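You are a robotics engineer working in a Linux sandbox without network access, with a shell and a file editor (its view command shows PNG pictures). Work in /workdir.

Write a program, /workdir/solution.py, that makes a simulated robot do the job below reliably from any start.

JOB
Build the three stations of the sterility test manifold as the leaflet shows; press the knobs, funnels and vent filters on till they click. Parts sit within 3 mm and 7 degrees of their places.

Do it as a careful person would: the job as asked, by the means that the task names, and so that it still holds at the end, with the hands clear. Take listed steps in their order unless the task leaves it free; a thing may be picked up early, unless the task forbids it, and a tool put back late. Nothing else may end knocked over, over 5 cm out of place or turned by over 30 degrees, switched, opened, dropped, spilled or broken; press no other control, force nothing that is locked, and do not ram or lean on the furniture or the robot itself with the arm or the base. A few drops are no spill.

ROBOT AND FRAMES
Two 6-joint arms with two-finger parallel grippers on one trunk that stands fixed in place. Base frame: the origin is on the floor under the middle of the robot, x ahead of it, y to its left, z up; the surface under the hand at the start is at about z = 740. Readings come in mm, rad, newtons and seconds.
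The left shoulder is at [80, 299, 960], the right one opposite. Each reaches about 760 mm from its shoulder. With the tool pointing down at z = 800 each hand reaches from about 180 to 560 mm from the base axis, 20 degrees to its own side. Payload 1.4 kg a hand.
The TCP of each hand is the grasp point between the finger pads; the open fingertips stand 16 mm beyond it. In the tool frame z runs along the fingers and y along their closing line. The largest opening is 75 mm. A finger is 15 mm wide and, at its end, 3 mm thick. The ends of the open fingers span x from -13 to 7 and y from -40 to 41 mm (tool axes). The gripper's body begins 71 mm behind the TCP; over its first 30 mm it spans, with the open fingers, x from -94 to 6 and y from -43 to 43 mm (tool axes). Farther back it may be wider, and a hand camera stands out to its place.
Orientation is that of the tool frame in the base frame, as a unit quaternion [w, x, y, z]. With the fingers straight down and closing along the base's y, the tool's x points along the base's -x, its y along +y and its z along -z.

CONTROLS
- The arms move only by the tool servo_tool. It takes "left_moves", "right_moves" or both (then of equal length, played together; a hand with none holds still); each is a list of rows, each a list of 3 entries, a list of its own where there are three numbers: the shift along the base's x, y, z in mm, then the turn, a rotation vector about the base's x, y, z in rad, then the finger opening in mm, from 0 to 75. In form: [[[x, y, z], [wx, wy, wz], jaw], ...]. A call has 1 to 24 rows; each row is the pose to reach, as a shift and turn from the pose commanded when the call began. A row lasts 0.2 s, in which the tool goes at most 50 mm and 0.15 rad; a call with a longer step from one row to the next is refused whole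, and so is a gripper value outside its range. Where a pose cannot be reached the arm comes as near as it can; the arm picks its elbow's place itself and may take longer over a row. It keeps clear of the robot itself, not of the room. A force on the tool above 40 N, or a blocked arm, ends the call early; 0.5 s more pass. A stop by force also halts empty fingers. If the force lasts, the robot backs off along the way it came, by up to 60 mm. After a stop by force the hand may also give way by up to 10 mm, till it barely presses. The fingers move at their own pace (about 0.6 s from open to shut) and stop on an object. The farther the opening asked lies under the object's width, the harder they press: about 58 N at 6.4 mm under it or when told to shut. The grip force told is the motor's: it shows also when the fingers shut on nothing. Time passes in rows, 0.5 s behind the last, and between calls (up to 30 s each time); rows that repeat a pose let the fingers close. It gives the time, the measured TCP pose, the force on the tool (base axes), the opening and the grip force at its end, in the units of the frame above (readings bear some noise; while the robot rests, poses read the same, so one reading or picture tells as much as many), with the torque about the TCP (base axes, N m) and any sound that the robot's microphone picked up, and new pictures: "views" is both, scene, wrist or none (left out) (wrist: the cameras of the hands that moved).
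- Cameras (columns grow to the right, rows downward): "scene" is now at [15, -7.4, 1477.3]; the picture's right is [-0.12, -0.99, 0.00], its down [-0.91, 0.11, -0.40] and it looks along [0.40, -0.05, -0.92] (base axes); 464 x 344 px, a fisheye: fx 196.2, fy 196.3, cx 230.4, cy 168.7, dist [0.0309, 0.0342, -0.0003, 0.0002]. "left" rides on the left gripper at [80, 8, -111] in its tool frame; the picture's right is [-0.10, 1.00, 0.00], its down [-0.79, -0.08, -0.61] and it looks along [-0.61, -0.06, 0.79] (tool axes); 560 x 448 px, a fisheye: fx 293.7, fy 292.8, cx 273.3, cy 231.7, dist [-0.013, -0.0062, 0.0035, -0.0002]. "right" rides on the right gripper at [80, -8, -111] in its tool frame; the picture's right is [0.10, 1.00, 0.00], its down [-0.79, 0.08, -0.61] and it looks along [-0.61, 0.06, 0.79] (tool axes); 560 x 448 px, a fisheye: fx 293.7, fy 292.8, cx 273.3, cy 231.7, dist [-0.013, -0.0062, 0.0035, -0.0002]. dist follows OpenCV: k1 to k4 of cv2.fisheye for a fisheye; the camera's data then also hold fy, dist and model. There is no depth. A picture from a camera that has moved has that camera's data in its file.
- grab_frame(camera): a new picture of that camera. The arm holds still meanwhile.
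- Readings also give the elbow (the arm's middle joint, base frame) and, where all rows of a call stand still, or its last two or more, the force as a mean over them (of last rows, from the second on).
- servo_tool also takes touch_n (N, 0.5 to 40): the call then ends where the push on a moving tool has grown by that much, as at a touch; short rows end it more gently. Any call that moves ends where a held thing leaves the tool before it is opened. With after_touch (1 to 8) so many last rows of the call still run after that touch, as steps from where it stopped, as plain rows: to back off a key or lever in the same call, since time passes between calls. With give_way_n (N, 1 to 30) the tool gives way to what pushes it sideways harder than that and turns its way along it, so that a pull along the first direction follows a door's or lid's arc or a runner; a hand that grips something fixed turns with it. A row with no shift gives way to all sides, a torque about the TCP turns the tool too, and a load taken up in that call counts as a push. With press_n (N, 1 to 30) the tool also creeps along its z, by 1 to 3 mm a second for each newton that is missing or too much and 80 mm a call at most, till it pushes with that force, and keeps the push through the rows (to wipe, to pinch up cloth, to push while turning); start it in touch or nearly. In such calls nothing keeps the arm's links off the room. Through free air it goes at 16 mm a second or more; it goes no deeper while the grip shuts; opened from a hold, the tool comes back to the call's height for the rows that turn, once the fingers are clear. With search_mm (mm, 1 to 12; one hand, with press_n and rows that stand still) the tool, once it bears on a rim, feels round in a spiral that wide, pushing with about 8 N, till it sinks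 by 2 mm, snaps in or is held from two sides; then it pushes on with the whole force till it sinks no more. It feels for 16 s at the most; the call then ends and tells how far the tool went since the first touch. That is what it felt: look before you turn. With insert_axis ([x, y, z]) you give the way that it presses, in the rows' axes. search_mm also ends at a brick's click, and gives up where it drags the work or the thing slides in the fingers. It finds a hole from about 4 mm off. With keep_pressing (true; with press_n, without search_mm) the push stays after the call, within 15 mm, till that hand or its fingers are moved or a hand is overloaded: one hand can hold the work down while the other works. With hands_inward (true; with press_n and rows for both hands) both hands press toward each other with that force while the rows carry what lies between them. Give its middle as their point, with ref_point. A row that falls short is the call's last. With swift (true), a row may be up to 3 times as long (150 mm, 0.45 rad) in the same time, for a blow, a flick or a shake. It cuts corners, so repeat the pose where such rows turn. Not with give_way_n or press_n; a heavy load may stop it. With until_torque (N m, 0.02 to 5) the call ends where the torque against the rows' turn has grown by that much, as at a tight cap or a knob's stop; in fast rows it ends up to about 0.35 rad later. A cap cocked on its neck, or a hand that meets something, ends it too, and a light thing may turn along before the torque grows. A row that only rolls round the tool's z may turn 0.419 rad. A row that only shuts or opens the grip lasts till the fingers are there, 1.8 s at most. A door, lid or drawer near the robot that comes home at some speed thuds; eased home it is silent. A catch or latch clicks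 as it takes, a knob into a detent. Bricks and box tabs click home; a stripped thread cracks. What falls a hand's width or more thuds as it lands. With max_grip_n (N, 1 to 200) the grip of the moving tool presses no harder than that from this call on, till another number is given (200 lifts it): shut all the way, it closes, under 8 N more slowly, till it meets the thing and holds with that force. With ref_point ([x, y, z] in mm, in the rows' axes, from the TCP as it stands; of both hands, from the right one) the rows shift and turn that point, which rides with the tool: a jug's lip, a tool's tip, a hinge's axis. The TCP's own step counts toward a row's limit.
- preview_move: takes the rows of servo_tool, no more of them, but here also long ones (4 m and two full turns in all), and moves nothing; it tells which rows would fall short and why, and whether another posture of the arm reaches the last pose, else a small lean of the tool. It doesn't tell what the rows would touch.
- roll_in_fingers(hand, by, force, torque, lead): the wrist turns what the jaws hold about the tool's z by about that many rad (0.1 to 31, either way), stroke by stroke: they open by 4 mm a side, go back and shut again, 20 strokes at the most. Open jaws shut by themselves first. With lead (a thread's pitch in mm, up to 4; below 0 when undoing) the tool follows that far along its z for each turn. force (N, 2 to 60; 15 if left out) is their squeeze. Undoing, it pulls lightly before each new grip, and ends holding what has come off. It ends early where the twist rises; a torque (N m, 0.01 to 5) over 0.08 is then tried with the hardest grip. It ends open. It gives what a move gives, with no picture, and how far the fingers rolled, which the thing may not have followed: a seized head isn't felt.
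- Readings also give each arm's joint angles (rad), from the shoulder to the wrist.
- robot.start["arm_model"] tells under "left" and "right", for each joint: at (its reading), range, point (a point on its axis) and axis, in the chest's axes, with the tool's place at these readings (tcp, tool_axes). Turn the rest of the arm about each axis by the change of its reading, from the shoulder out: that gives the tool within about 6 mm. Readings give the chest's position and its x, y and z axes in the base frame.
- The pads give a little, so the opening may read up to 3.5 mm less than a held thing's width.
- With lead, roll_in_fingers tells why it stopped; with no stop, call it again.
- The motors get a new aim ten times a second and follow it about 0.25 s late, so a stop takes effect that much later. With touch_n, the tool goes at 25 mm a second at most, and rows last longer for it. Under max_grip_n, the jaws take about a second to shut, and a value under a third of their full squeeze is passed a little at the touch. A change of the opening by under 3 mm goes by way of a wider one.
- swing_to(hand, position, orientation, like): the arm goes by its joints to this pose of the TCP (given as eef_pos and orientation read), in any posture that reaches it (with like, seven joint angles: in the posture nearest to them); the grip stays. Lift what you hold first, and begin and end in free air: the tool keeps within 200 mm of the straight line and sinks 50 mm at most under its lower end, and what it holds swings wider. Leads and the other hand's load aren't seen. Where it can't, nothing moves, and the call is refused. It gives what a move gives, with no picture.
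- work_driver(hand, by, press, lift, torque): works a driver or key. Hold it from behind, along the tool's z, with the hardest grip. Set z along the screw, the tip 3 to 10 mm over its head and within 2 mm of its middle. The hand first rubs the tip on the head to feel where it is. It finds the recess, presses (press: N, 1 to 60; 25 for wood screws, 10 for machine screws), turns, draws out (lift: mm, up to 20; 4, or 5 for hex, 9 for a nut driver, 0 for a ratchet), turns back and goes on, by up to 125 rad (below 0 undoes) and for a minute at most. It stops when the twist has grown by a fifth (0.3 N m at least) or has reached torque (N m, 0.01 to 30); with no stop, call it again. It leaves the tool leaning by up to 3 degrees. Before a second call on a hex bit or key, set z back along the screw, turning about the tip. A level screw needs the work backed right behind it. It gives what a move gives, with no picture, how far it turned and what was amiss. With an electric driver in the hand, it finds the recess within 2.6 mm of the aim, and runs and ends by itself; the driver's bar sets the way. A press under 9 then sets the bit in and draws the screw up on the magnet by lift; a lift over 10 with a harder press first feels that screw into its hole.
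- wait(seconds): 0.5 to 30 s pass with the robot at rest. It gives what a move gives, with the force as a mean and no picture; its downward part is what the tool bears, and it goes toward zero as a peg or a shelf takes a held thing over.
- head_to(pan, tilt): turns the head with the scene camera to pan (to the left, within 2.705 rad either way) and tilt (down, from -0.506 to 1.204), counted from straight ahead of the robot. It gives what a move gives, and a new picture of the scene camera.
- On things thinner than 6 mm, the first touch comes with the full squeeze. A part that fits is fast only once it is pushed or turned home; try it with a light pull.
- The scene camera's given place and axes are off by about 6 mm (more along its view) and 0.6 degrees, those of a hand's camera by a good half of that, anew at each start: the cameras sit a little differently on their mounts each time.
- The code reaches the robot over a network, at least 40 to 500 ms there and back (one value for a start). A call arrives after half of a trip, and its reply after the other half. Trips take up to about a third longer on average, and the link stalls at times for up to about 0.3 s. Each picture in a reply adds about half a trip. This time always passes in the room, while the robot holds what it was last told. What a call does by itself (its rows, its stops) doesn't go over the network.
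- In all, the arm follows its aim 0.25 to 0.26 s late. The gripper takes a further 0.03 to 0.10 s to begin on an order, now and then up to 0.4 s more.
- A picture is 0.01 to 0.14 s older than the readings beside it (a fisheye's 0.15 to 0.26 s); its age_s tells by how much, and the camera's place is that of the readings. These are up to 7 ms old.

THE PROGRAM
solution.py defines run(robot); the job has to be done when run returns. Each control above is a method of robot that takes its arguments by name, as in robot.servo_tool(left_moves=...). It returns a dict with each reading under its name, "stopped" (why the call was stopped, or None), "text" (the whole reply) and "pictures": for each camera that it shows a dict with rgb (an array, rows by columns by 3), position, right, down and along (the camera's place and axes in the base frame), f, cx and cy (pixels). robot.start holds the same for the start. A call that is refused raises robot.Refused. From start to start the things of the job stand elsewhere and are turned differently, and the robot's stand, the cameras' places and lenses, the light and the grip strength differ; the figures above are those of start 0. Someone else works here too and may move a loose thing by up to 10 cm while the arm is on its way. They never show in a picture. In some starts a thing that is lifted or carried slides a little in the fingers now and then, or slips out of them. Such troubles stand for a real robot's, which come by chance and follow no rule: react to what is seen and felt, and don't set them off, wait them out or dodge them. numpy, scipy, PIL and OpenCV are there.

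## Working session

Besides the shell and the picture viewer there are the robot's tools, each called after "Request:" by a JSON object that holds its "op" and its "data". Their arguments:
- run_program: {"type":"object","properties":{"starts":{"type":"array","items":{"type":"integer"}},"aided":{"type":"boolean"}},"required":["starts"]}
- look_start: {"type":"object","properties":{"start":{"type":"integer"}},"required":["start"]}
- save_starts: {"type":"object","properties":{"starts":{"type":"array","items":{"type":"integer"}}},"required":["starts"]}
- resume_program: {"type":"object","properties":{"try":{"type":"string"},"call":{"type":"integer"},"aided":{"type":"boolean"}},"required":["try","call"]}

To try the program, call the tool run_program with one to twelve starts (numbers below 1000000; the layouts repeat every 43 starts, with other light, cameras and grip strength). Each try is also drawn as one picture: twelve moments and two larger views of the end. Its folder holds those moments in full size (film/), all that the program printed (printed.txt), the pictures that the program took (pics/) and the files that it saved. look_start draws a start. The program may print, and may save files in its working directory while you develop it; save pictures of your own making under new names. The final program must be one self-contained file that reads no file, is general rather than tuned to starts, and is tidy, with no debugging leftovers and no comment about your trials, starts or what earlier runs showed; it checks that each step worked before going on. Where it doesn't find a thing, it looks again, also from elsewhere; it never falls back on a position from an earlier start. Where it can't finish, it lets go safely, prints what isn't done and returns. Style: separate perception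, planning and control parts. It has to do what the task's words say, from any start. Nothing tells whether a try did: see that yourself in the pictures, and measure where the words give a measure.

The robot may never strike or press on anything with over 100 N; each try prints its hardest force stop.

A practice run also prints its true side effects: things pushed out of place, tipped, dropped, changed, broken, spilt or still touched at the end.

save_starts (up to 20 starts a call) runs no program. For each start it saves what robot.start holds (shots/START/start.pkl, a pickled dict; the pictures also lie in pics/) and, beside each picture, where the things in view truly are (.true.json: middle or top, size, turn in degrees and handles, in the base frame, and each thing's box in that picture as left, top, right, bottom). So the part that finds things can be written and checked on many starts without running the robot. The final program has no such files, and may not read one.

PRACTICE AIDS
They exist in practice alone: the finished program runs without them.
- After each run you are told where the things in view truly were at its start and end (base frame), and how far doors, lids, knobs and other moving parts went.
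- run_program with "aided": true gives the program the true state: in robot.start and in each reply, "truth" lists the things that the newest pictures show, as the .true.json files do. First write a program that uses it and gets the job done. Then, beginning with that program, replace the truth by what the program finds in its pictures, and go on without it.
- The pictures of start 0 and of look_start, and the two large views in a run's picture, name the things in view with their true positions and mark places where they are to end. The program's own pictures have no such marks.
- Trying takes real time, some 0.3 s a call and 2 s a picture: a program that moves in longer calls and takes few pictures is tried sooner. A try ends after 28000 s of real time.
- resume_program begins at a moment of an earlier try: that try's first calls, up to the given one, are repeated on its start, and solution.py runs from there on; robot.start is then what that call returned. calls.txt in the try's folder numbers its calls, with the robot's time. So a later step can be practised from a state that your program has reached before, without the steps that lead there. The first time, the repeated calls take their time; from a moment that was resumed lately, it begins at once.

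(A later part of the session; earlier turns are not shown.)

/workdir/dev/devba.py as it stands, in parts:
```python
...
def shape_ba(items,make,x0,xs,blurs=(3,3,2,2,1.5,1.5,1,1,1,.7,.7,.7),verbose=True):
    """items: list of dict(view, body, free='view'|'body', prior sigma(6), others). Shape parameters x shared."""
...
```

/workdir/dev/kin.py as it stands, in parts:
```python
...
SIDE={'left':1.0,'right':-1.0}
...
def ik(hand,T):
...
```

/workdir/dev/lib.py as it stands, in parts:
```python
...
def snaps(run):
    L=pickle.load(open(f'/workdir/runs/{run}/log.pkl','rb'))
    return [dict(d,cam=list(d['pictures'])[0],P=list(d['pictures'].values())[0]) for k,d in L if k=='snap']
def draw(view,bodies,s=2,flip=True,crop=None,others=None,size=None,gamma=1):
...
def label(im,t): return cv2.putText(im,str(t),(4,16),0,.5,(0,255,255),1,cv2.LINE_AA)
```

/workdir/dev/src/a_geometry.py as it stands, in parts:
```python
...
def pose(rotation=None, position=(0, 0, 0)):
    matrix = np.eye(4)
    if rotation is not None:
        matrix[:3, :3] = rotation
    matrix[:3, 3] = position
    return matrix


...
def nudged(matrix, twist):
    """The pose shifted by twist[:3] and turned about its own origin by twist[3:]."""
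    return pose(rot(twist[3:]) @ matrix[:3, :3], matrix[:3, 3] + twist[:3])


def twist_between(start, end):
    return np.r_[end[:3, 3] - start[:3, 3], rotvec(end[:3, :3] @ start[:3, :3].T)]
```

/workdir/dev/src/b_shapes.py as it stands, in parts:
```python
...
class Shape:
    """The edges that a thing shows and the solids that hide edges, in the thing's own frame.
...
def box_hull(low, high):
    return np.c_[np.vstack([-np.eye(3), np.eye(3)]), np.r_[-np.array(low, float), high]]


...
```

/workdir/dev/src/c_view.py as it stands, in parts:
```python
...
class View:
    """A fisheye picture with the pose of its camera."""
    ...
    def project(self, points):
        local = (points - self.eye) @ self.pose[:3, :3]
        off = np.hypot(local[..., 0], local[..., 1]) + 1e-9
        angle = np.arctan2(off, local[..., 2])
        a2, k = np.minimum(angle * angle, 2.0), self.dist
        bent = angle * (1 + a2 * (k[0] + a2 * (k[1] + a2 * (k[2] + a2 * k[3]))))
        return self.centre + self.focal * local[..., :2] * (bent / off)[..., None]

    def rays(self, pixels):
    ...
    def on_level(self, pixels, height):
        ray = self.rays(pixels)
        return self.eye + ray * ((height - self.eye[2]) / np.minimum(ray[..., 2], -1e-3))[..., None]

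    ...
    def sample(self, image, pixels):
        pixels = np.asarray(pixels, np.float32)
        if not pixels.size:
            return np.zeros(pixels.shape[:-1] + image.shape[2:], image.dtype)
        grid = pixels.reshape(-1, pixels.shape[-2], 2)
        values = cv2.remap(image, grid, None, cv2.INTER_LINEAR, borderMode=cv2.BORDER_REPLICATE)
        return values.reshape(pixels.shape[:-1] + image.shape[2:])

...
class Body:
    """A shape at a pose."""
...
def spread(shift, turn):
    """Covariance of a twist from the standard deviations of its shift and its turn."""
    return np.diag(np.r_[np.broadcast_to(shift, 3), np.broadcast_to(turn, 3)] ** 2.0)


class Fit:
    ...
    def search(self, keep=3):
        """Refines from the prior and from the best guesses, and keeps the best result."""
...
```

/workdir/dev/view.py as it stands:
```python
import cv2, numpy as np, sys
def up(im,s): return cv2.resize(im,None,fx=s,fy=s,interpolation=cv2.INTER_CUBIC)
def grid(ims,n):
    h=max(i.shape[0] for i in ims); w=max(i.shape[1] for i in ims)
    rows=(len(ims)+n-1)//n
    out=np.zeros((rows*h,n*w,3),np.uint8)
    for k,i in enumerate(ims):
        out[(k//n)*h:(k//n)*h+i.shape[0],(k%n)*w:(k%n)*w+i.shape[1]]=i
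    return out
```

View /workdir/v/a.png

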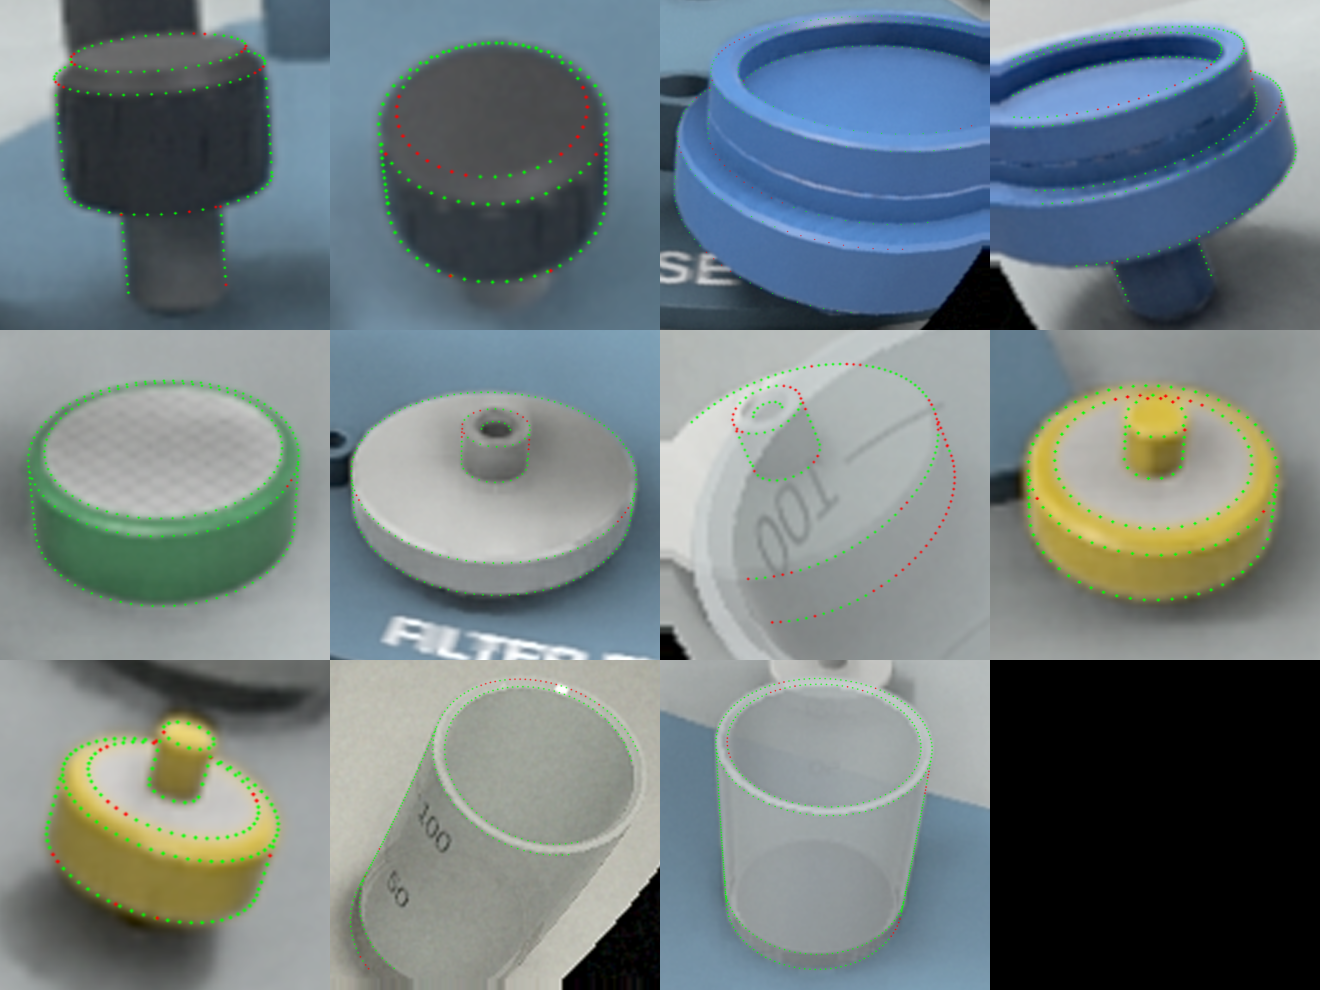

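```bash
cd /workdir/dev; cat > t0.py <<'E'
from lib import *
ims=[]
for s in (0,2,6,7,8,11,14,15,17,22,23,29):
    v=View(pickle.load(open(f'../shots/{s}/start.pkl','rb'))['pictures']['scene'])
    y,x=np.meshgrid(np.arange(700,-700,-2.8),np.arange(950,100,-2.8))
    im=v.sample(v.rgb[:,:,::-1].copy(),v.project(np.dstack([x,y,745+0*x])));ims.append(label(im,s))
cv2.imwrite('../v/a.png',grid(ims,3))
L=pickle.load(open('../runs/006_start16/log.pkl','rb'));last=None
for k,d in L:
    m=[t['centre'] for t in d.get('truth',[]) if t['name']=='filter manifold']
    if m and m!=last: print(k,d['t'],m,d['left_eef_pos']);last=m
import kin
for run in ['005_start0','006_start2','006_start4','006_start7','006_start16']:
  L=pickle.load(open(f'../runs/{run}/log.pkl','rb'))
  for h in SIDE:
    M=[d for k,d in L if k=='move' and d['hand']==h][:18];E=[]
    for a,b in zip(M,M[1:]):
        q=np.delete(b[h+'_joint angles'],2);c=kin.ik(h,b['cmd']);pre=kin.ik(h,nudged(b['cmd'],.1*twist_between(b['cmd'],a['cmd'])))
        E.append(np.where(np.abs(c-pre)>.004,(c-q)*np.sign(c-pre),np.nan))
    print(run,h,np.nanmedian(E,0)*1e3,np.nanstd(E,0)*1e3)
E
python3 t0.py
```

```text
start 0.0 [[406.0, -50.0, 766.0]] [277.1, 188.5, 1022.7]
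move 25.1 [[459.0, -16.0, 766.0]] [407.1, -50.1, 840.9]
005_start0 left [1.22 5.63 6.63 6.26 4.19 3.21] [ 1.64  6.79 10.19  6.87  2.4   3.45]
005_start0 right [1.86 8.64 5.15 6.79 5.01 1.41] [  2.12   6.42  69.56 122.48  12.73   1.51]
006_start2 left [ 3.12  3.94 -0.27 -2.    5.44  4.79] [ 2.59  4.96 10.57  9.2   1.99  2.58]
006_start2 right [2.59 5.7  4.57 7.14 4.8  4.26] [2.18 5.39 8.63 4.31 1.72 2.24]
006_start4 left [0.75 4.99 1.45 1.35 3.12 2.76] [ 1.53  8.04 14.39  7.36  1.56  2.68]
006_start4 right [1.05 7.83 3.97 6.38 3.84 1.52] [3.19 5.45 9.4  5.91 2.63 4.5 ]
006_start7 left [0.74 6.88 6.21 6.   2.9  2.44] [ 2.37  4.7  10.74  8.64  3.2   3.25]
006_start7 right [1.78 8.01 7.86 3.71 6.62 5.31] [2.53 4.92 9.93 6.33 1.96 2.53]
006_start16 left [2.15 8.65 4.57 3.51 5.6  5.08] [2.41 4.9  9.65 5.93 2.19 2.39]
006_start16 right [2.8  5.58 9.04 6.23 3.92 3.91] [2.38 4.22 7.1  7.76 2.35 3.61]
```

View /workdir/v/a.png

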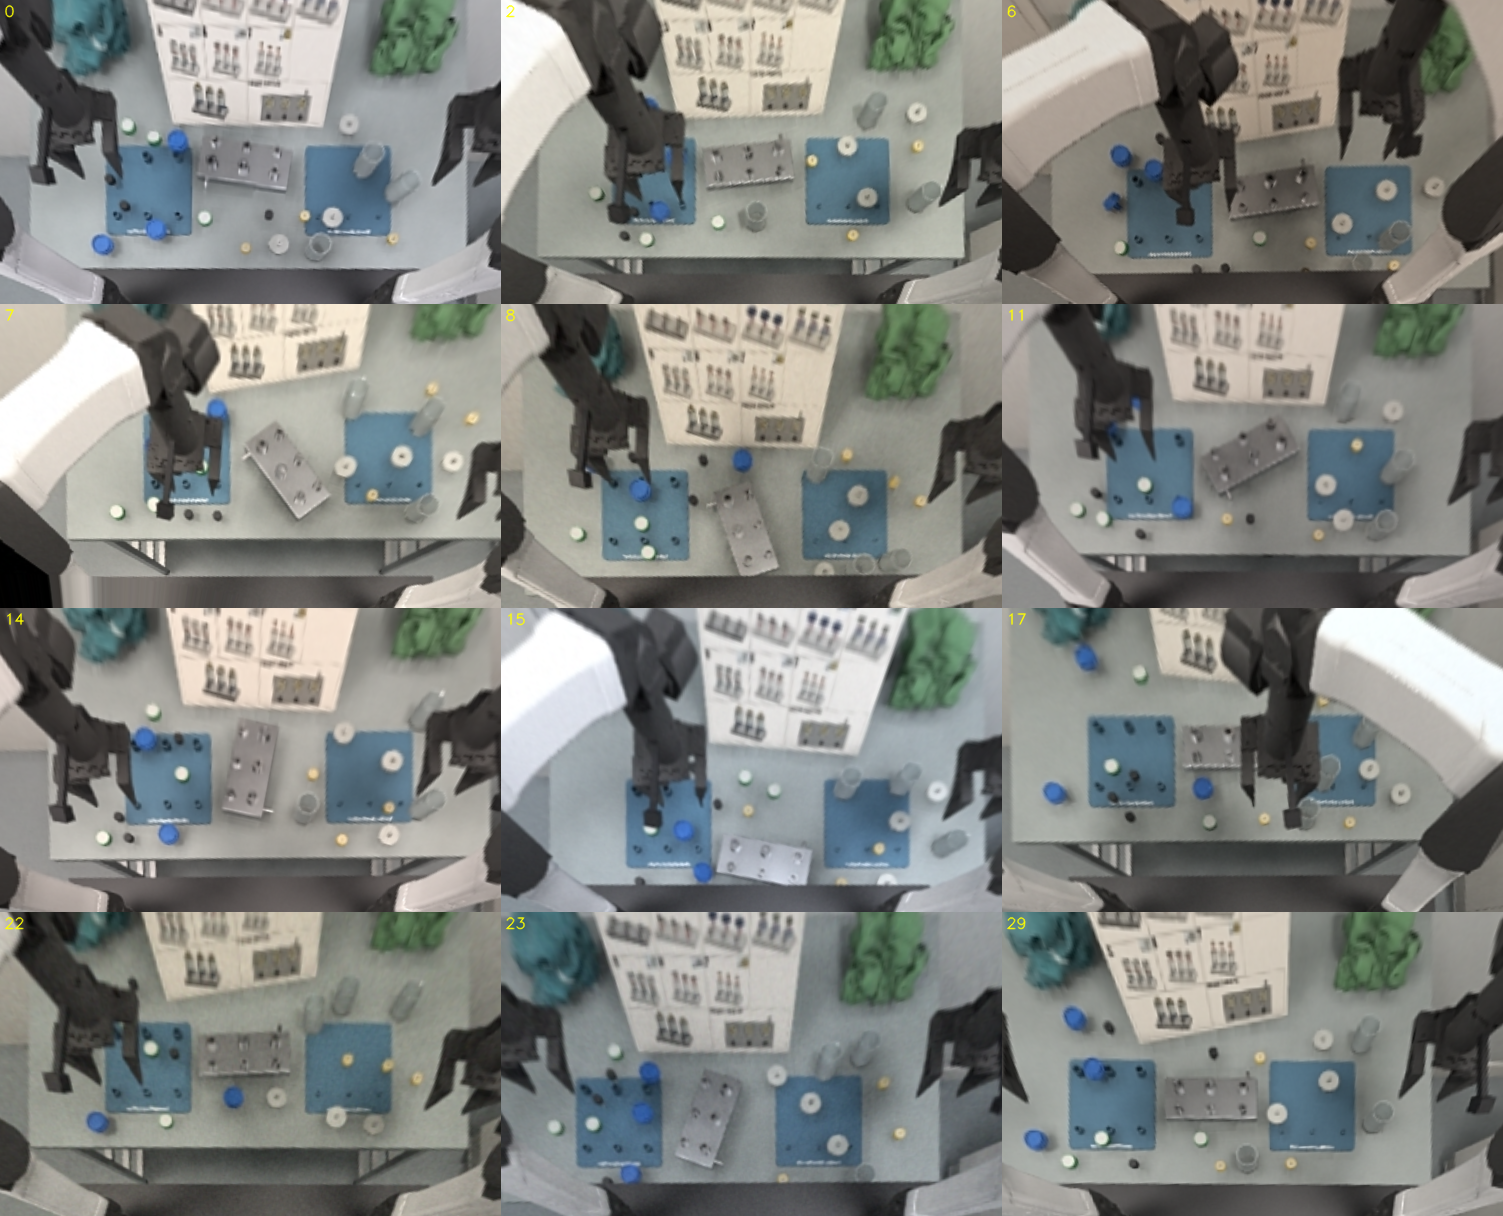

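```bash
cd /workdir/dev; cat > t1.py <<'E'
import os; os.environ['OPENBLAS_NUM_THREADS']='1'
from devba import *
D=[d for d in pickle.load(open('ba4.pkl','rb')) if d['run']=='005_start0'];S=snaps('005_start0');V={}
for d in D: V[d['i']]=View(S[d['i']]['P']);V[d['i']].pose=d['cam']
def px(i,p,sc,base): return np.array([559,447])-(np.array(p)/sc-[560*((i-base)%4),448*((i-base)//4)])
print(V[15].on_level(px(15,[(1799,1668),(1903,1666),(2000,1650),(1886,1521)],.9625,0),760).round().tolist())
print(V[25].on_level(px(25,[(688,1088),(783,1106),(873,1110)],.8625,16),754).round().tolist())
def tri(obs):
    A=0;b=0
    for v,p in obs: r=v.rays(p);P=np.eye(3)-np.outer(r,r);A=A+P;b=b+P@v.eye
    return np.linalg.solve(A,b).round()
print('TL',tri([(V[22],px(22,(1019,409),.8625,16)),(V[9],px(9,(549,952),.9625,0)),(V[25],px(25,(0,0),.8625,16))][:2]),'TR',tri([(V[9],px(9,(826,946),.9625,0)),(V[28],px(28,(228,1265),.8625,16))]),
 'BL',V[2].on_level(px(2,(1174,365),.9625,0),741),'BR',V[17].on_level(px(17,(938,328),.8625,16),741))
def board(pegs):
    def make(x):
        a,b=x[:2];rings=[];tubes=[]
        for k in range(pegs):
            for y in (-1,0,1):
                X,Y,z,r,h=x[2+5*k:7+5*k];rings+=[(X,y*Y,z,r),(X,y*Y,z,h),(X,y*Y,6,r)];tubes+=[(X,y*Y,6,z,r,h)]
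        L=[((s*a,-b+12,6),(s*a,b-12,6)) for s in (-1,1)]+[((-a+12,s*b,6),(a-12,s*b,6)) for s in (-1,1)]
        L+=[((p[0],p[1],0),(q[0],q[1],0)) for p,q in L]
        return Shape(rings,tubes,L,[box_hull((-a,-b,0),(a,b,6))],3)
    return make
ims=[]
for c,n,x0,ids in (((416,282),2,[125,118,-77,77,18,10,7,90,77,22,11,8],(12,15,17,20,21,31,32)),((416,-273),1,[125,118,-77,77,14,6,3],(25,26,27,7,6))):
    items=[]
    for i in ids:
        b=Body(board(n)(np.array(x0,float)),pose(None,[*c,740]));Fit(b,spread([6,6,1],[.003,.003,.01]),[V[i]],[b]).search();items.append(dict(view=V[i],body=b,free='body',sigma=[3,3,1,.005,.005,.005]))
    x,sd=shape_ba(items,board(n),np.array(x0,float),np.full(len(x0),4.),(5,5,5,4,4,3,3,2,2,1.5,1.5,1,1,1,.7,.7,.7));print(x,[it['body'].pose[:3,3].round(1).tolist() for it in items])
    ims.append(draw(items[0]['view'],[items[0]['body']],2,crop=1,size=600))
cv2.imwrite('../v/a.png',grid(ims,2))
E
python3 t1.py
```

```text
[[333.0, 368.0, 760.0], [332.0, 281.0, 760.0], [332.0, 197.0, 760.0], [494.0, 282.0, 760.0]]
[[334.0, -196.0, 754.0], [334.0, -280.0, 754.0], [335.0, -365.0, 754.0]]
TL [ 802.  242. 1029.] TR [ 695. -178.  992.] BL [602.52 213.02 741.  ] BR [ 590.03 -209.58  741.  ]
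score [0.63 0.58 0.63 0.54 0.33 0.55 0.5 ] rms 0.42
[124.9  119.64 -74.71  85.    21.09   9.67   6.63  85.7   85.11  25.83  11.7    8.12] [[407.2, 281.7, 741.6], [407.1, 282.3, 741.6], [408.2, 280.5, 741.4], [408.0, 279.6, 741.8], [408.8, 278.4, 741.7], [407.5, 281.3, 741.3], [407.7, 280.9, 741.5]]
score [0.58 0.58 0.6  0.45 0.45] rms 0.4
[124.78 119.17 -75.71  84.7   13.83   5.41   4.83] [[409.0, -280.4, 740.4], [407.2, -281.3, 740.8], [407.5, -280.9, 741.1], [410.9, -276.6, 741.9], [409.1, -279.1, 740.9]]
```

View /workdir/v/a.png

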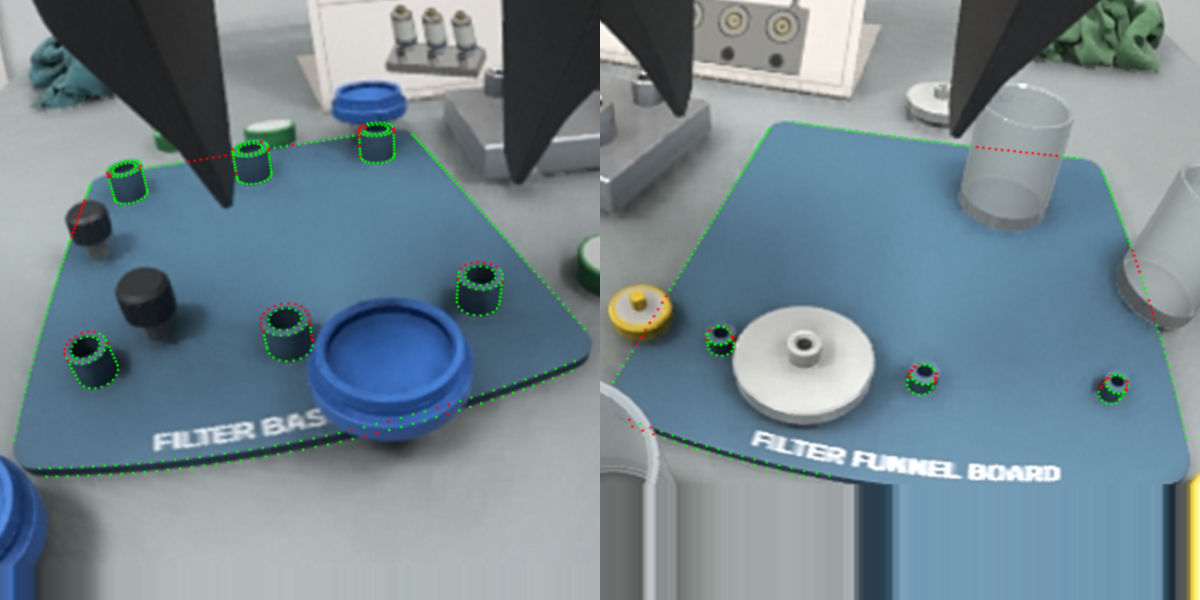

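```bash
cd /workdir; ls; ls dev dev/src runs; cat dev/src/a_geometry.py; cat dev/src/b_shapes.py
```

```text
dev
pics
runs
shots
solution.py
start0
v
dev:
__pycache__
arm1.py
arm2.py
ba0.py
ba1.pkl
ba1.py
ba2.py
ba3.pkl
ba3.py
ba4.pkl
ba4.py
ba5.py
ba6.pkl
ba6.py
cam0.py
ctl0.py
devba.py
f0.py
f1.py
f2.py
k0.py
kin.py
lay.py
lib.py
p0.py
src
t0.py
t1.py
view.py

dev/src:
a_geometry.py
b_shapes.py
c_view.py

runs:
002_start0
004_start0
005_start0
006_start16
006_start2
006_start4
006_start7
"""Builds the three stations of the sterility test manifold.

The leaflet's order is kept: knobs, filter bases, membranes, funnels, lids, vent filters.
Perception fits the known outlines of the parts to the hand cameras' pictures, planning chooses
reachable and collision-free hand poses, and control carries them out and checks each step.
Lengths are in mm and angles in rad; poses are 4 x 4 matrices.
"""
import itertools
from dataclasses import dataclass, field

import cv2
import numpy as np

# ======================================================================================
# Geometry
# ======================================================================================

UP = np.array([0.0, 0.0, 1.0])
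DEG = np.pi / 180
TABLE = 740.0
SIDE = {"left": 1.0, "right": -1.0}


def norm(v):
    return np.linalg.norm(v, axis=-1)


def unit(v):
    v = np.asarray(v, float)
    return v / (norm(v)[..., None] + 1e-12)


def wrap(angle):
    return (angle + np.pi) % (2 * np.pi) - np.pi


def rot(vector):
    return cv2.Rodrigues(np.array(vector, float))[0]


def rotvec(matrix):
    return cv2.Rodrigues(np.array(matrix, float))[0].ravel()


def angle_between(a, b):
    return float(np.arctan2(norm(np.cross(a, b)), np.dot(a, b)))


def turn_onto(a, b):
    """The least rotation that takes direction a to direction b."""
    axis = np.cross(a, b)
    if norm(axis) < 1e-9:
        axis = np.cross(a, [0.6, 0.8, 0.1])
    return rot(unit(axis) * angle_between(a, b))


def pose(rotation=None, position=(0, 0, 0)):
    matrix = np.eye(4)
    if rotation is not None:
        matrix[:3, :3] = rotation
    matrix[:3, 3] = position
    return matrix


def inv(matrix):
    return pose(matrix[:3, :3].T, -matrix[:3, :3].T @ matrix[:3, 3])


def apply(matrix, points):
    return np.asarray(points, float) @ matrix[:3, :3].T + matrix[:3, 3]


def shifted(matrix, shift):
    return pose(matrix[:3, :3], matrix[:3, 3] + shift)


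def turned(matrix, rotation, about):
    return pose(rotation @ matrix[:3, :3], about + rotation @ (matrix[:3, 3] - about))


def nudged(matrix, twist):
    """The pose shifted by twist[:3] and turned about its own origin by twist[3:]."""
    return pose(rot(twist[3:]) @ matrix[:3, :3], matrix[:3, 3] + twist[:3])


def twist_between(start, end):
    return np.r_[end[:3, 3] - start[:3, 3], rotvec(end[:3, :3] @ start[:3, :3].T)]
# ======================================================================================
# Perception: shapes
# ======================================================================================


class Shape:
    """The edges that a thing shows and the solids that hide edges, in the thing's own frame.

    rings: (x, y, z, radius) circles; tubes: (x, y, z0, z1, outer, inner) upright solids whose
    flanks are edges too; lines: pairs of points; hulls: convex solids as rows (normal, offset).
    """

    def __init__(self, rings=(), tubes=(), lines=(), hulls=(), spacing=2.0):
        self.tubes = np.array(tubes, float).reshape(-1, 6)
        self.hulls = [np.array(hull, float) for hull in hulls]
        points, tangents = [np.zeros((0, 3))], [np.zeros((0, 3))]
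        for x, y, z, radius in rings:
            a = np.linspace(0, 2 * np.pi, max(14, int(2 * np.pi * radius / spacing)), endpoint=False)
            points.append(np.c_[x + radius * np.cos(a), y + radius * np.sin(a), z + 0 * a])
            tangents.append(np.c_[-np.sin(a), np.cos(a), 0 * a])
        for start, end in np.array(lines, float).reshape(-1, 2, 3):
            count = max(2, int(norm(end - start) / spacing / 1.5))
            points.append(start + (np.arange(count)[:, None] + 0.5) / count * (end - start))
            tangents.append(np.tile(unit(end - start), (count, 1)))
        self.points, self.tangents = np.vstack(points), np.vstack(tangents)
        self.flanks = np.array([(x, y, z, outer, side) for x, y, z0, z1, outer, _ in self.tubes
                                for z in np.arange(z0 + 1.5, z1 - 1, spacing * 0.75)
                                for side in (-1, 1)]).reshape(-1, 5)

    def edges(self, eye):
        """Points and tangents of all edges for an eye at this place, hidden ones included."""
        centre, radius, side = self.flanks[:, :3], self.flanks[:, 3], self.flanks[:, 4]
        to_eye = eye[:2] - centre[:, :2]
        a = np.arctan2(to_eye[:, 1], to_eye[:, 0]) + side * np.arccos(np.minimum(1, radius / (norm(to_eye) + 1e-9)))
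        flank = centre + radius[:, None] * np.c_[np.cos(a), np.sin(a), 0 * a]
        return np.vstack([self.points, flank]), np.vstack([self.tangents, np.tile(UP, (len(flank), 1))])

    def hides(self, eye, points, margin):
        """Which points the solids, grown by the margin, hide from the eye."""
        ray = points - eye
        ray = np.where(np.abs(ray) < 1e-9, 1e-9, ray)
        hidden = np.zeros(len(points), bool)
        if len(self.tubes):
            x, y, z0, z1, outer, inner = self.tubes.T[:, :, None]
            ta, tb = (z0 - margin - eye[2]) / ray[:, 2], (z1 + margin - eye[2]) / ray[:, 2]
            t0, t1 = np.maximum(np.minimum(ta, tb), 0), np.minimum(np.maximum(ta, tb), 1)
            a = ray[:, 0] ** 2 + ray[:, 1] ** 2
            b = (eye[0] - x) * ray[:, 0] + (eye[1] - y) * ray[:, 1]
            c = (eye[0] - x) ** 2 + (eye[1] - y) ** 2
            first, nearest, last = (a * t * t + 2 * b * t + c for t in (t0, np.clip(-b / a, t0, t1), t1))
            in_wall = (inner == 0) | (np.maximum(first, last) > np.maximum(inner - margin, 0) ** 2)
            hidden |= ((t0 < t1) & (nearest < (outer + margin) ** 2) & in_wall).any(0)
        for hull in self.hulls:
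            rate = hull[:, :3] @ ray.T
            t = (hull[:, 3] + margin - hull[:, :3] @ eye)[:, None] / np.where(np.abs(rate) < 1e-9, 1e-9, rate)
            hidden |= np.where(rate < 0, t, 0).max(0).clip(0) < np.where(rate >= 0, t, 1).min(0).clip(None, 1)
        return hidden


def box_hull(low, high):
    return np.c_[np.vstack([-np.eye(3), np.eye(3)]), np.r_[-np.array(low, float), high]]


def lathe(rings, tubes, spacing):
    return Shape([(0, 0, *ring) for ring in rings], [(0, 0, *tube) for tube in tubes], spacing=spacing)
```

```bash
cd /workdir; cat dev/src/c_view.py; cat dev/lib.py
```

```text
# ======================================================================================
# Perception: pictures and outline fitting
# ======================================================================================


class View:
    """A fisheye picture with the pose of its camera."""

    BINS = 8

    def __init__(self, picture):
        self.rgb = np.ascontiguousarray(picture["rgb"], dtype=np.uint8)
        self.focal = np.array([picture["f"], picture["fy"]], float)
        self.centre = np.array([picture["cx"], picture["cy"]], float)
        self.dist = np.array(picture["dist"], float)
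        u, _, vt = np.linalg.svd(np.c_[picture["right"], picture["down"], picture["along"]])
        self.pose = pose(u @ vt, picture["position"])
        self.screens = []
        red, green, blue = cv2.split(255 * (self.rgb.astype(np.float32) / 255) ** 0.7)
        self.tones = cv2.merge([cv2.GaussianBlur(0.3 * red + 0.59 * green + 0.11 * blue, (0, 0), 0.6),
                                cv2.GaussianBlur(0.6 * (red - green), (0, 0), 0.9),
                                cv2.GaussianBlur(0.6 * blue - 0.3 * (red + green), (0, 0), 0.9)])
        self._ridges = {}

    @property
    def eye(self):
        return self.pose[:3, 3]

    def project(self, points):
        local = (points - self.eye) @ self.pose[:3, :3]
        off = np.hypot(local[..., 0], local[..., 1]) + 1e-9
        angle = np.arctan2(off, local[..., 2])
        a2, k = np.minimum(angle * angle, 2.0), self.dist
        bent = angle * (1 + a2 * (k[0] + a2 * (k[1] + a2 * (k[2] + a2 * k[3]))))
        return self.centre + self.focal * local[..., :2] * (bent / off)[..., None]

    def rays(self, pixels):
        flat = (np.asarray(pixels, float) - self.centre) / self.focal
        bent = norm(flat) + 1e-9
        angle, k = bent, self.dist
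        for _ in range(8):
            a2 = np.minimum(angle * angle, 2.0)
            angle = bent / (1 + a2 * (k[0] + a2 * (k[1] + a2 * (k[2] + a2 * k[3]))))
        local = np.concatenate([flat * (np.sin(angle) / bent)[..., None], np.cos(angle)[..., None]], -1)
        return local @ self.pose[:3, :3].T

    def on_level(self, pixels, height):
        ray = self.rays(pixels)
        return self.eye + ray * ((height - self.eye[2]) / np.minimum(ray[..., 2], -1e-3))[..., None]

    def covers(self, pixels, border=4):
        rows, columns = self.rgb.shape[:2]
        inside = (pixels >= border).all(-1) & (pixels < np.array([columns, rows]) - 1 - border).all(-1)
        return inside & (norm(pixels - [columns / 2, rows / 2]) < 0.53 * columns - border)

    def sample(self, image, pixels):
        pixels = np.asarray(pixels, np.float32)
        if not pixels.size:
            return np.zeros(pixels.shape[:-1] + image.shape[2:], image.dtype)
        grid = pixels.reshape(-1, pixels.shape[-2], 2)
        values = cv2.remap(image, grid, None, cv2.INTER_LINEAR, borderMode=cv2.BORDER_REPLICATE)
        return values.reshape(pixels.shape[:-1] + image.shape[2:])

    def ridges(self, width):
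        """For each edge direction, a map of how much a pixel looks like lying near such an edge."""
        if width not in self._ridges:
            dx, dy = (cv2.Sobel(self.tones, -1, *order, scale=0.125) for order in ((1, 0), (0, 1)))
            xx, yy, xy = (cv2.GaussianBlur((a * b).sum(2), (0, 0), 0.7) for a, b in ((dx, dx), (dy, dy), (dx, dy)))
            strength = np.sqrt(np.hypot(xx - yy, 2 * xy))
            strength = np.maximum(strength - 0.7 * cv2.GaussianBlur(strength, (0, 0), 2.0) - 0.3, 0)
            strength, facing = strength / (strength + 1.5), np.arctan2(2 * xy, xx - yy)
            maps = []
            for k in range(self.BINS):
                along = strength * np.maximum(np.cos(facing - np.float32(2 * np.pi * k / self.BINS)), 0) ** 3
                along = cv2.dilate(along, cv2.getStructuringElement(cv2.MORPH_ELLIPSE, (2 * width + 1,) * 2))
                along = cv2.GaussianBlur(along, (0, 0), 0.4 + 0.5 * width)
                maps.append(along - 0.7 * cv2.blur(along, (8 * width + 9,) * 2))
            self._ridges[width] = np.pad(np.array(maps)[:, 2:-2, 2:-2], ((0, 0), (2, 2), (2, 2)))
        return self._ridges[width]

    def ridge_values(self, pixels, normals, width):
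        maps = self.ridges(width)
        bins = np.round(np.arctan2(normals[..., 1], normals[..., 0]) / np.pi * self.BINS).astype(np.int32) % self.BINS
        column = (pixels[..., 0] + 0.5).astype(np.int32).clip(0, maps.shape[2] - 1)
        row = (pixels[..., 1] + 0.5).astype(np.int32).clip(0, maps.shape[1] - 1)
        return maps.ravel()[(bins * maps.shape[1] + row) * maps.shape[2] + column]

    def edge_peaks(self, pixels, normals, reach, keep=4):
        """Offsets along each normal of the strongest edges that cross it, and how sure each is."""
        steps = np.arange(-reach - 1.5, reach + 1.6, 0.5)
        line = pixels[:, None] + steps[None, :, None] * normals[:, None]
        along = (normals[:, ::-1] * [1, -1])[:, None]
        before, middle, after = (self.sample(self.tones, line + side * along) for side in (-1.3, 0, 1.3))
        profile = (before + middle + after) / 3
        slope = norm(profile[:, 2:] - profile[:, :-2])
        slope = cv2.blur(slope, (3, 1))
        sideways = norm(after - before)[:, 2:-2] / 2.6
        left, top, right = slope[:, :-2], slope[:, 1:-1], slope[:, 2:]
        strength = np.where((top > left) & (top >= right) & (sideways < 0.7 * top), top, 0)
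        place = steps[2:-2] + 0.25 * (right - left) / np.maximum(2 * top - left - right, 1e-6)
        best = np.argsort(-strength, axis=1)[:, :keep]
        strength = np.maximum(np.take_along_axis(strength, best, 1) - 1.2, 0)
        return np.take_along_axis(place, best, 1).clip(-reach - 2, reach + 2), strength / (strength + 3.0)


@dataclass(eq=False)
class Body:
    """A shape at a pose."""
    shape: Shape
    pose: np.ndarray

    def hides(self, eye, points, margin):
        back = inv(self.pose)
        return self.shape.hides(apply(back, eye), apply(back, points), margin)


class Outline:
    """The edge points of a body that a view should show."""

    def __init__(self, view, body, others=()):
        self.view, self.body = view, body
        eye = apply(inv(body.pose), view.eye)
        local, tangents = body.shape.edges(eye)
        points = apply(body.pose, local)
        pixels = view.project(points)
        along = view.project(points + 0.2 * tangents @ body.pose[:3, :3].T) - pixels
        index = np.flatnonzero(view.covers(pixels) & (norm(along) * norm(points - view.eye) > 0.03 * view.focal[0]))
        index = index[~body.shape.hides(eye, local[index], -0.15)]
        for other in (*others, *view.screens):
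            if other is not body and len(index):
                index = index[~other.hides(view.eye, points[index], -0.1)]
        self.index, self.local, self.pixels = index, local[index], pixels[index]
        self.normals = unit(along[index])[:, ::-1] * [-1, 1]

    def __len__(self):
        return len(self.index)

    def find_edges(self, reach):
        self.peaks, self.sureness = self.view.edge_peaks(self.pixels, self.normals, reach)

    def misses(self, blur):
        """For each point: how far the matching edge lies along its normal, and the match's weight."""
        moved = ((self.view.project(apply(self.body.pose, self.local)) - self.pixels) * self.normals).sum(1)
        gaps = self.peaks - moved[:, None]
        weights = self.sureness * np.exp(-0.5 * (gaps / blur) ** 2)
        total = weights.sum(1)
        return (weights * gaps).sum(1) / (total + 1e-9), total / (total + 0.25)

    def slopes(self, about):
        """Pixels that each point moves along its normal for a twist of the body about a point."""
        points = apply(self.body.pose, self.local)
        moved = self.view.project(points + 0.01 * np.eye(3)[:, None]) - self.view.project(points)
        rate = (moved * self.normals).sum(2).T / 0.01
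        return np.c_[rate, np.cross(points - about, rate)]


def spread(shift, turn):
    """Covariance of a twist from the standard deviations of its shift and its turn."""
    return np.diag(np.r_[np.broadcast_to(shift, 3), np.broadcast_to(turn, 3)] ** 2.0)


class Fit:
    """Moves one view or one body until the outlines of the bodies lie on the edges of the views."""

    PIXEL_NOISE = 1.2

    def __init__(self, free, covariance, views, bodies, others=()):
        self.free, self.views, self.bodies, self.others = free, views, bodies, (*bodies, *others)
        self.prior, self.prior_covariance = free.pose.copy(), covariance + spread(1e-3, 1e-5)
        self.covariance, self.score, self.count = self.prior_covariance, 0.0, 0
        self.sign = -1 if isinstance(free, View) else 1

    def outlines(self):
        found = [Outline(view, body, dict.fromkeys(self.others)) for view in self.views for body in self.bodies]
        return [outline for outline in found if len(outline)]

    def surprise(self):
        """Squared standard deviations between the pose and where it was expected."""
        twist = twist_between(self.prior, self.free.pose)
        return float(twist @ np.linalg.solve(self.prior_covariance, twist))

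    def refine(self, blurs=(2.0, 1.2, 0.8)):
        stiffness = np.linalg.inv(self.prior_covariance)
        self.score, self.count, outlines = 0.0, 0, []
        for blur in blurs:
            outlines = self.outlines()
            for outline in outlines:
                outline.find_edges(np.ceil(3 * blur))
            slopes = [self.sign * outline.slopes(self.free.pose[:3, 3]) for outline in outlines]
            for _ in range(4):
                normal, pull = stiffness.copy(), stiffness @ twist_between(self.free.pose, self.prior)
                for outline, slope in zip(outlines, slopes):
                    miss, weight = outline.misses(blur)
                    weighted = slope.T * (weight / (self.PIXEL_NOISE * max(blur, 1)) ** 2)
                    normal, pull = normal + weighted @ slope, pull + weighted @ miss
                self.covariance = np.linalg.inv(normal)
                self.free.pose = nudged(self.free.pose, 1.3 * self.covariance @ pull)
        if outlines:
            weights = np.concatenate([outline.misses(0.7)[1] for outline in outlines])
            self.score, self.count = float(weights.mean()), len(weights)
        return self

    def guesses(self, keep):
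        """The most promising distinct poses among many drawn from the prior."""
        view = self.views[0]
        outlines = [outline for outline in self.outlines() if outline.view is view]
        if not outlines:
            return []
        every = sum(map(len, outlines)) // 130 + 1
        points = np.vstack([apply(outline.body.pose, outline.local) for outline in outlines])[::every]
        normals = np.vstack([outline.normals for outline in outlines])[::every]
        pixels, root = view.project(points), np.linalg.cholesky(self.prior_covariance)
        flow = np.array([view.project(points + self.sign * 0.01 * (mode[:3] + np.cross(mode[3:], points - self.prior[:3, 3])))
                         - pixels for mode in root.T]).reshape(6, -1) / 0.01
        sizes = np.linalg.svd(flow, compute_uv=False) / np.sqrt(len(points))
        if sizes[0] < 1.2:
            return []
        flow, pixels, dice = flow.astype(np.float32), pixels.astype(np.float32), np.random.default_rng(0)

        def best_of(draws, width, count):
            marks = np.concatenate([
                view.ridge_values(pixels + (part.astype(np.float32) @ flow).reshape(len(part), -1, 2), normals, width).mean(1)
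                for part in np.array_split(draws, len(draws) // 2000 + 1)]) - 0.001 * (draws ** 2).sum(1)
            draws, chosen = draws[np.argsort(-marks)[:3000]], []
            while len(draws) and len(chosen) < count:
                chosen.append(draws[0])
                draws = draws[norm((draws - draws[0]) @ scale) > 3]
            return np.array(chosen)

        scale = np.linalg.cholesky(flow.astype(float) @ flow.T / len(points) + 1e-3 * np.eye(6))
        jitter = np.linalg.cholesky(np.linalg.inv(scale @ scale.T / 1.5 ** 2 + 4 * np.eye(6)))
        draws = 1.2 * dice.standard_normal((int(np.clip(12 * np.prod(1 + sizes / 1.5), 500, 60000)), 6))
        draws = best_of(draws, 2, 30)
        for width, count in ((2, 15), (1, keep)):
            draws = np.repeat(draws, 120, axis=0)
            draws = best_of(draws + dice.standard_normal(draws.shape) @ jitter.T, width, count)
        return [nudged(self.prior, root @ draw) for draw in draws]

    def search(self, keep=3):
        """Refines from the prior and from the best guesses, and keeps the best result."""
        results = []
        for guess in [self.prior, *self.guesses(keep)]:
            self.free.pose = guess
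            self.refine()
            results.append((self.score * min(1, self.count / 30) - 0.002 * self.surprise(), self.free.pose))
        self.free.pose = max(results, key=lambda result: result[0])[1]
        return self.refine((0.8,))
import glob,os
for _f in sorted(glob.glob('/workdir/dev/src/*.py')):
    exec(compile(open(_f).read(),_f,'exec'))
import pickle, json, time
from view import up, grid
np.set_printoptions(precision=2,suppress=True,linewidth=220)
def snaps(run):
    L=pickle.load(open(f'/workdir/runs/{run}/log.pkl','rb'))
    return [dict(d,cam=list(d['pictures'])[0],P=list(d['pictures'].values())[0]) for k,d in L if k=='snap']
def draw(view,bodies,s=2,flip=True,crop=None,others=None,size=None,gamma=1):
    im=up((255*(view.rgb[:,:,::-1]/255.)**gamma).astype(np.uint8),s);allp=[]
    for b in bodies:
        o=Outline(view,b,bodies if others is None else others)
        if not len(o): continue
        o.find_edges(3);m,w=o.misses(0.8);allp.append(o.pixels)
        for p,k in zip(o.pixels,w):
            cv2.circle(im,tuple(np.round(((p+.5)*s-.5)*16).astype(int)),12 if s<5 else 20,(0,255,0) if k>.5 else (0,0,255),-1,cv2.LINE_AA,4)
    if crop is not None and allp:
        p=np.vstack(allp) if crop=='all' else allp[0];c=(p.max(0)+p.min(0))/2*s;r=int(((p.max(0)-p.min(0)).max()/2+8)*s)
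        im=cv2.getRectSubPix(im,(2*r,2*r),tuple(map(float,c)))
    if size: im=cv2.resize(im,(size,size*im.shape[0]//im.shape[1]),interpolation=cv2.INTER_AREA)
    return im[::-1,::-1].copy() if flip else im
def label(im,t): return cv2.putText(im,str(t),(4,16),0,.5,(0,255,255),1,cv2.LINE_AA)
```

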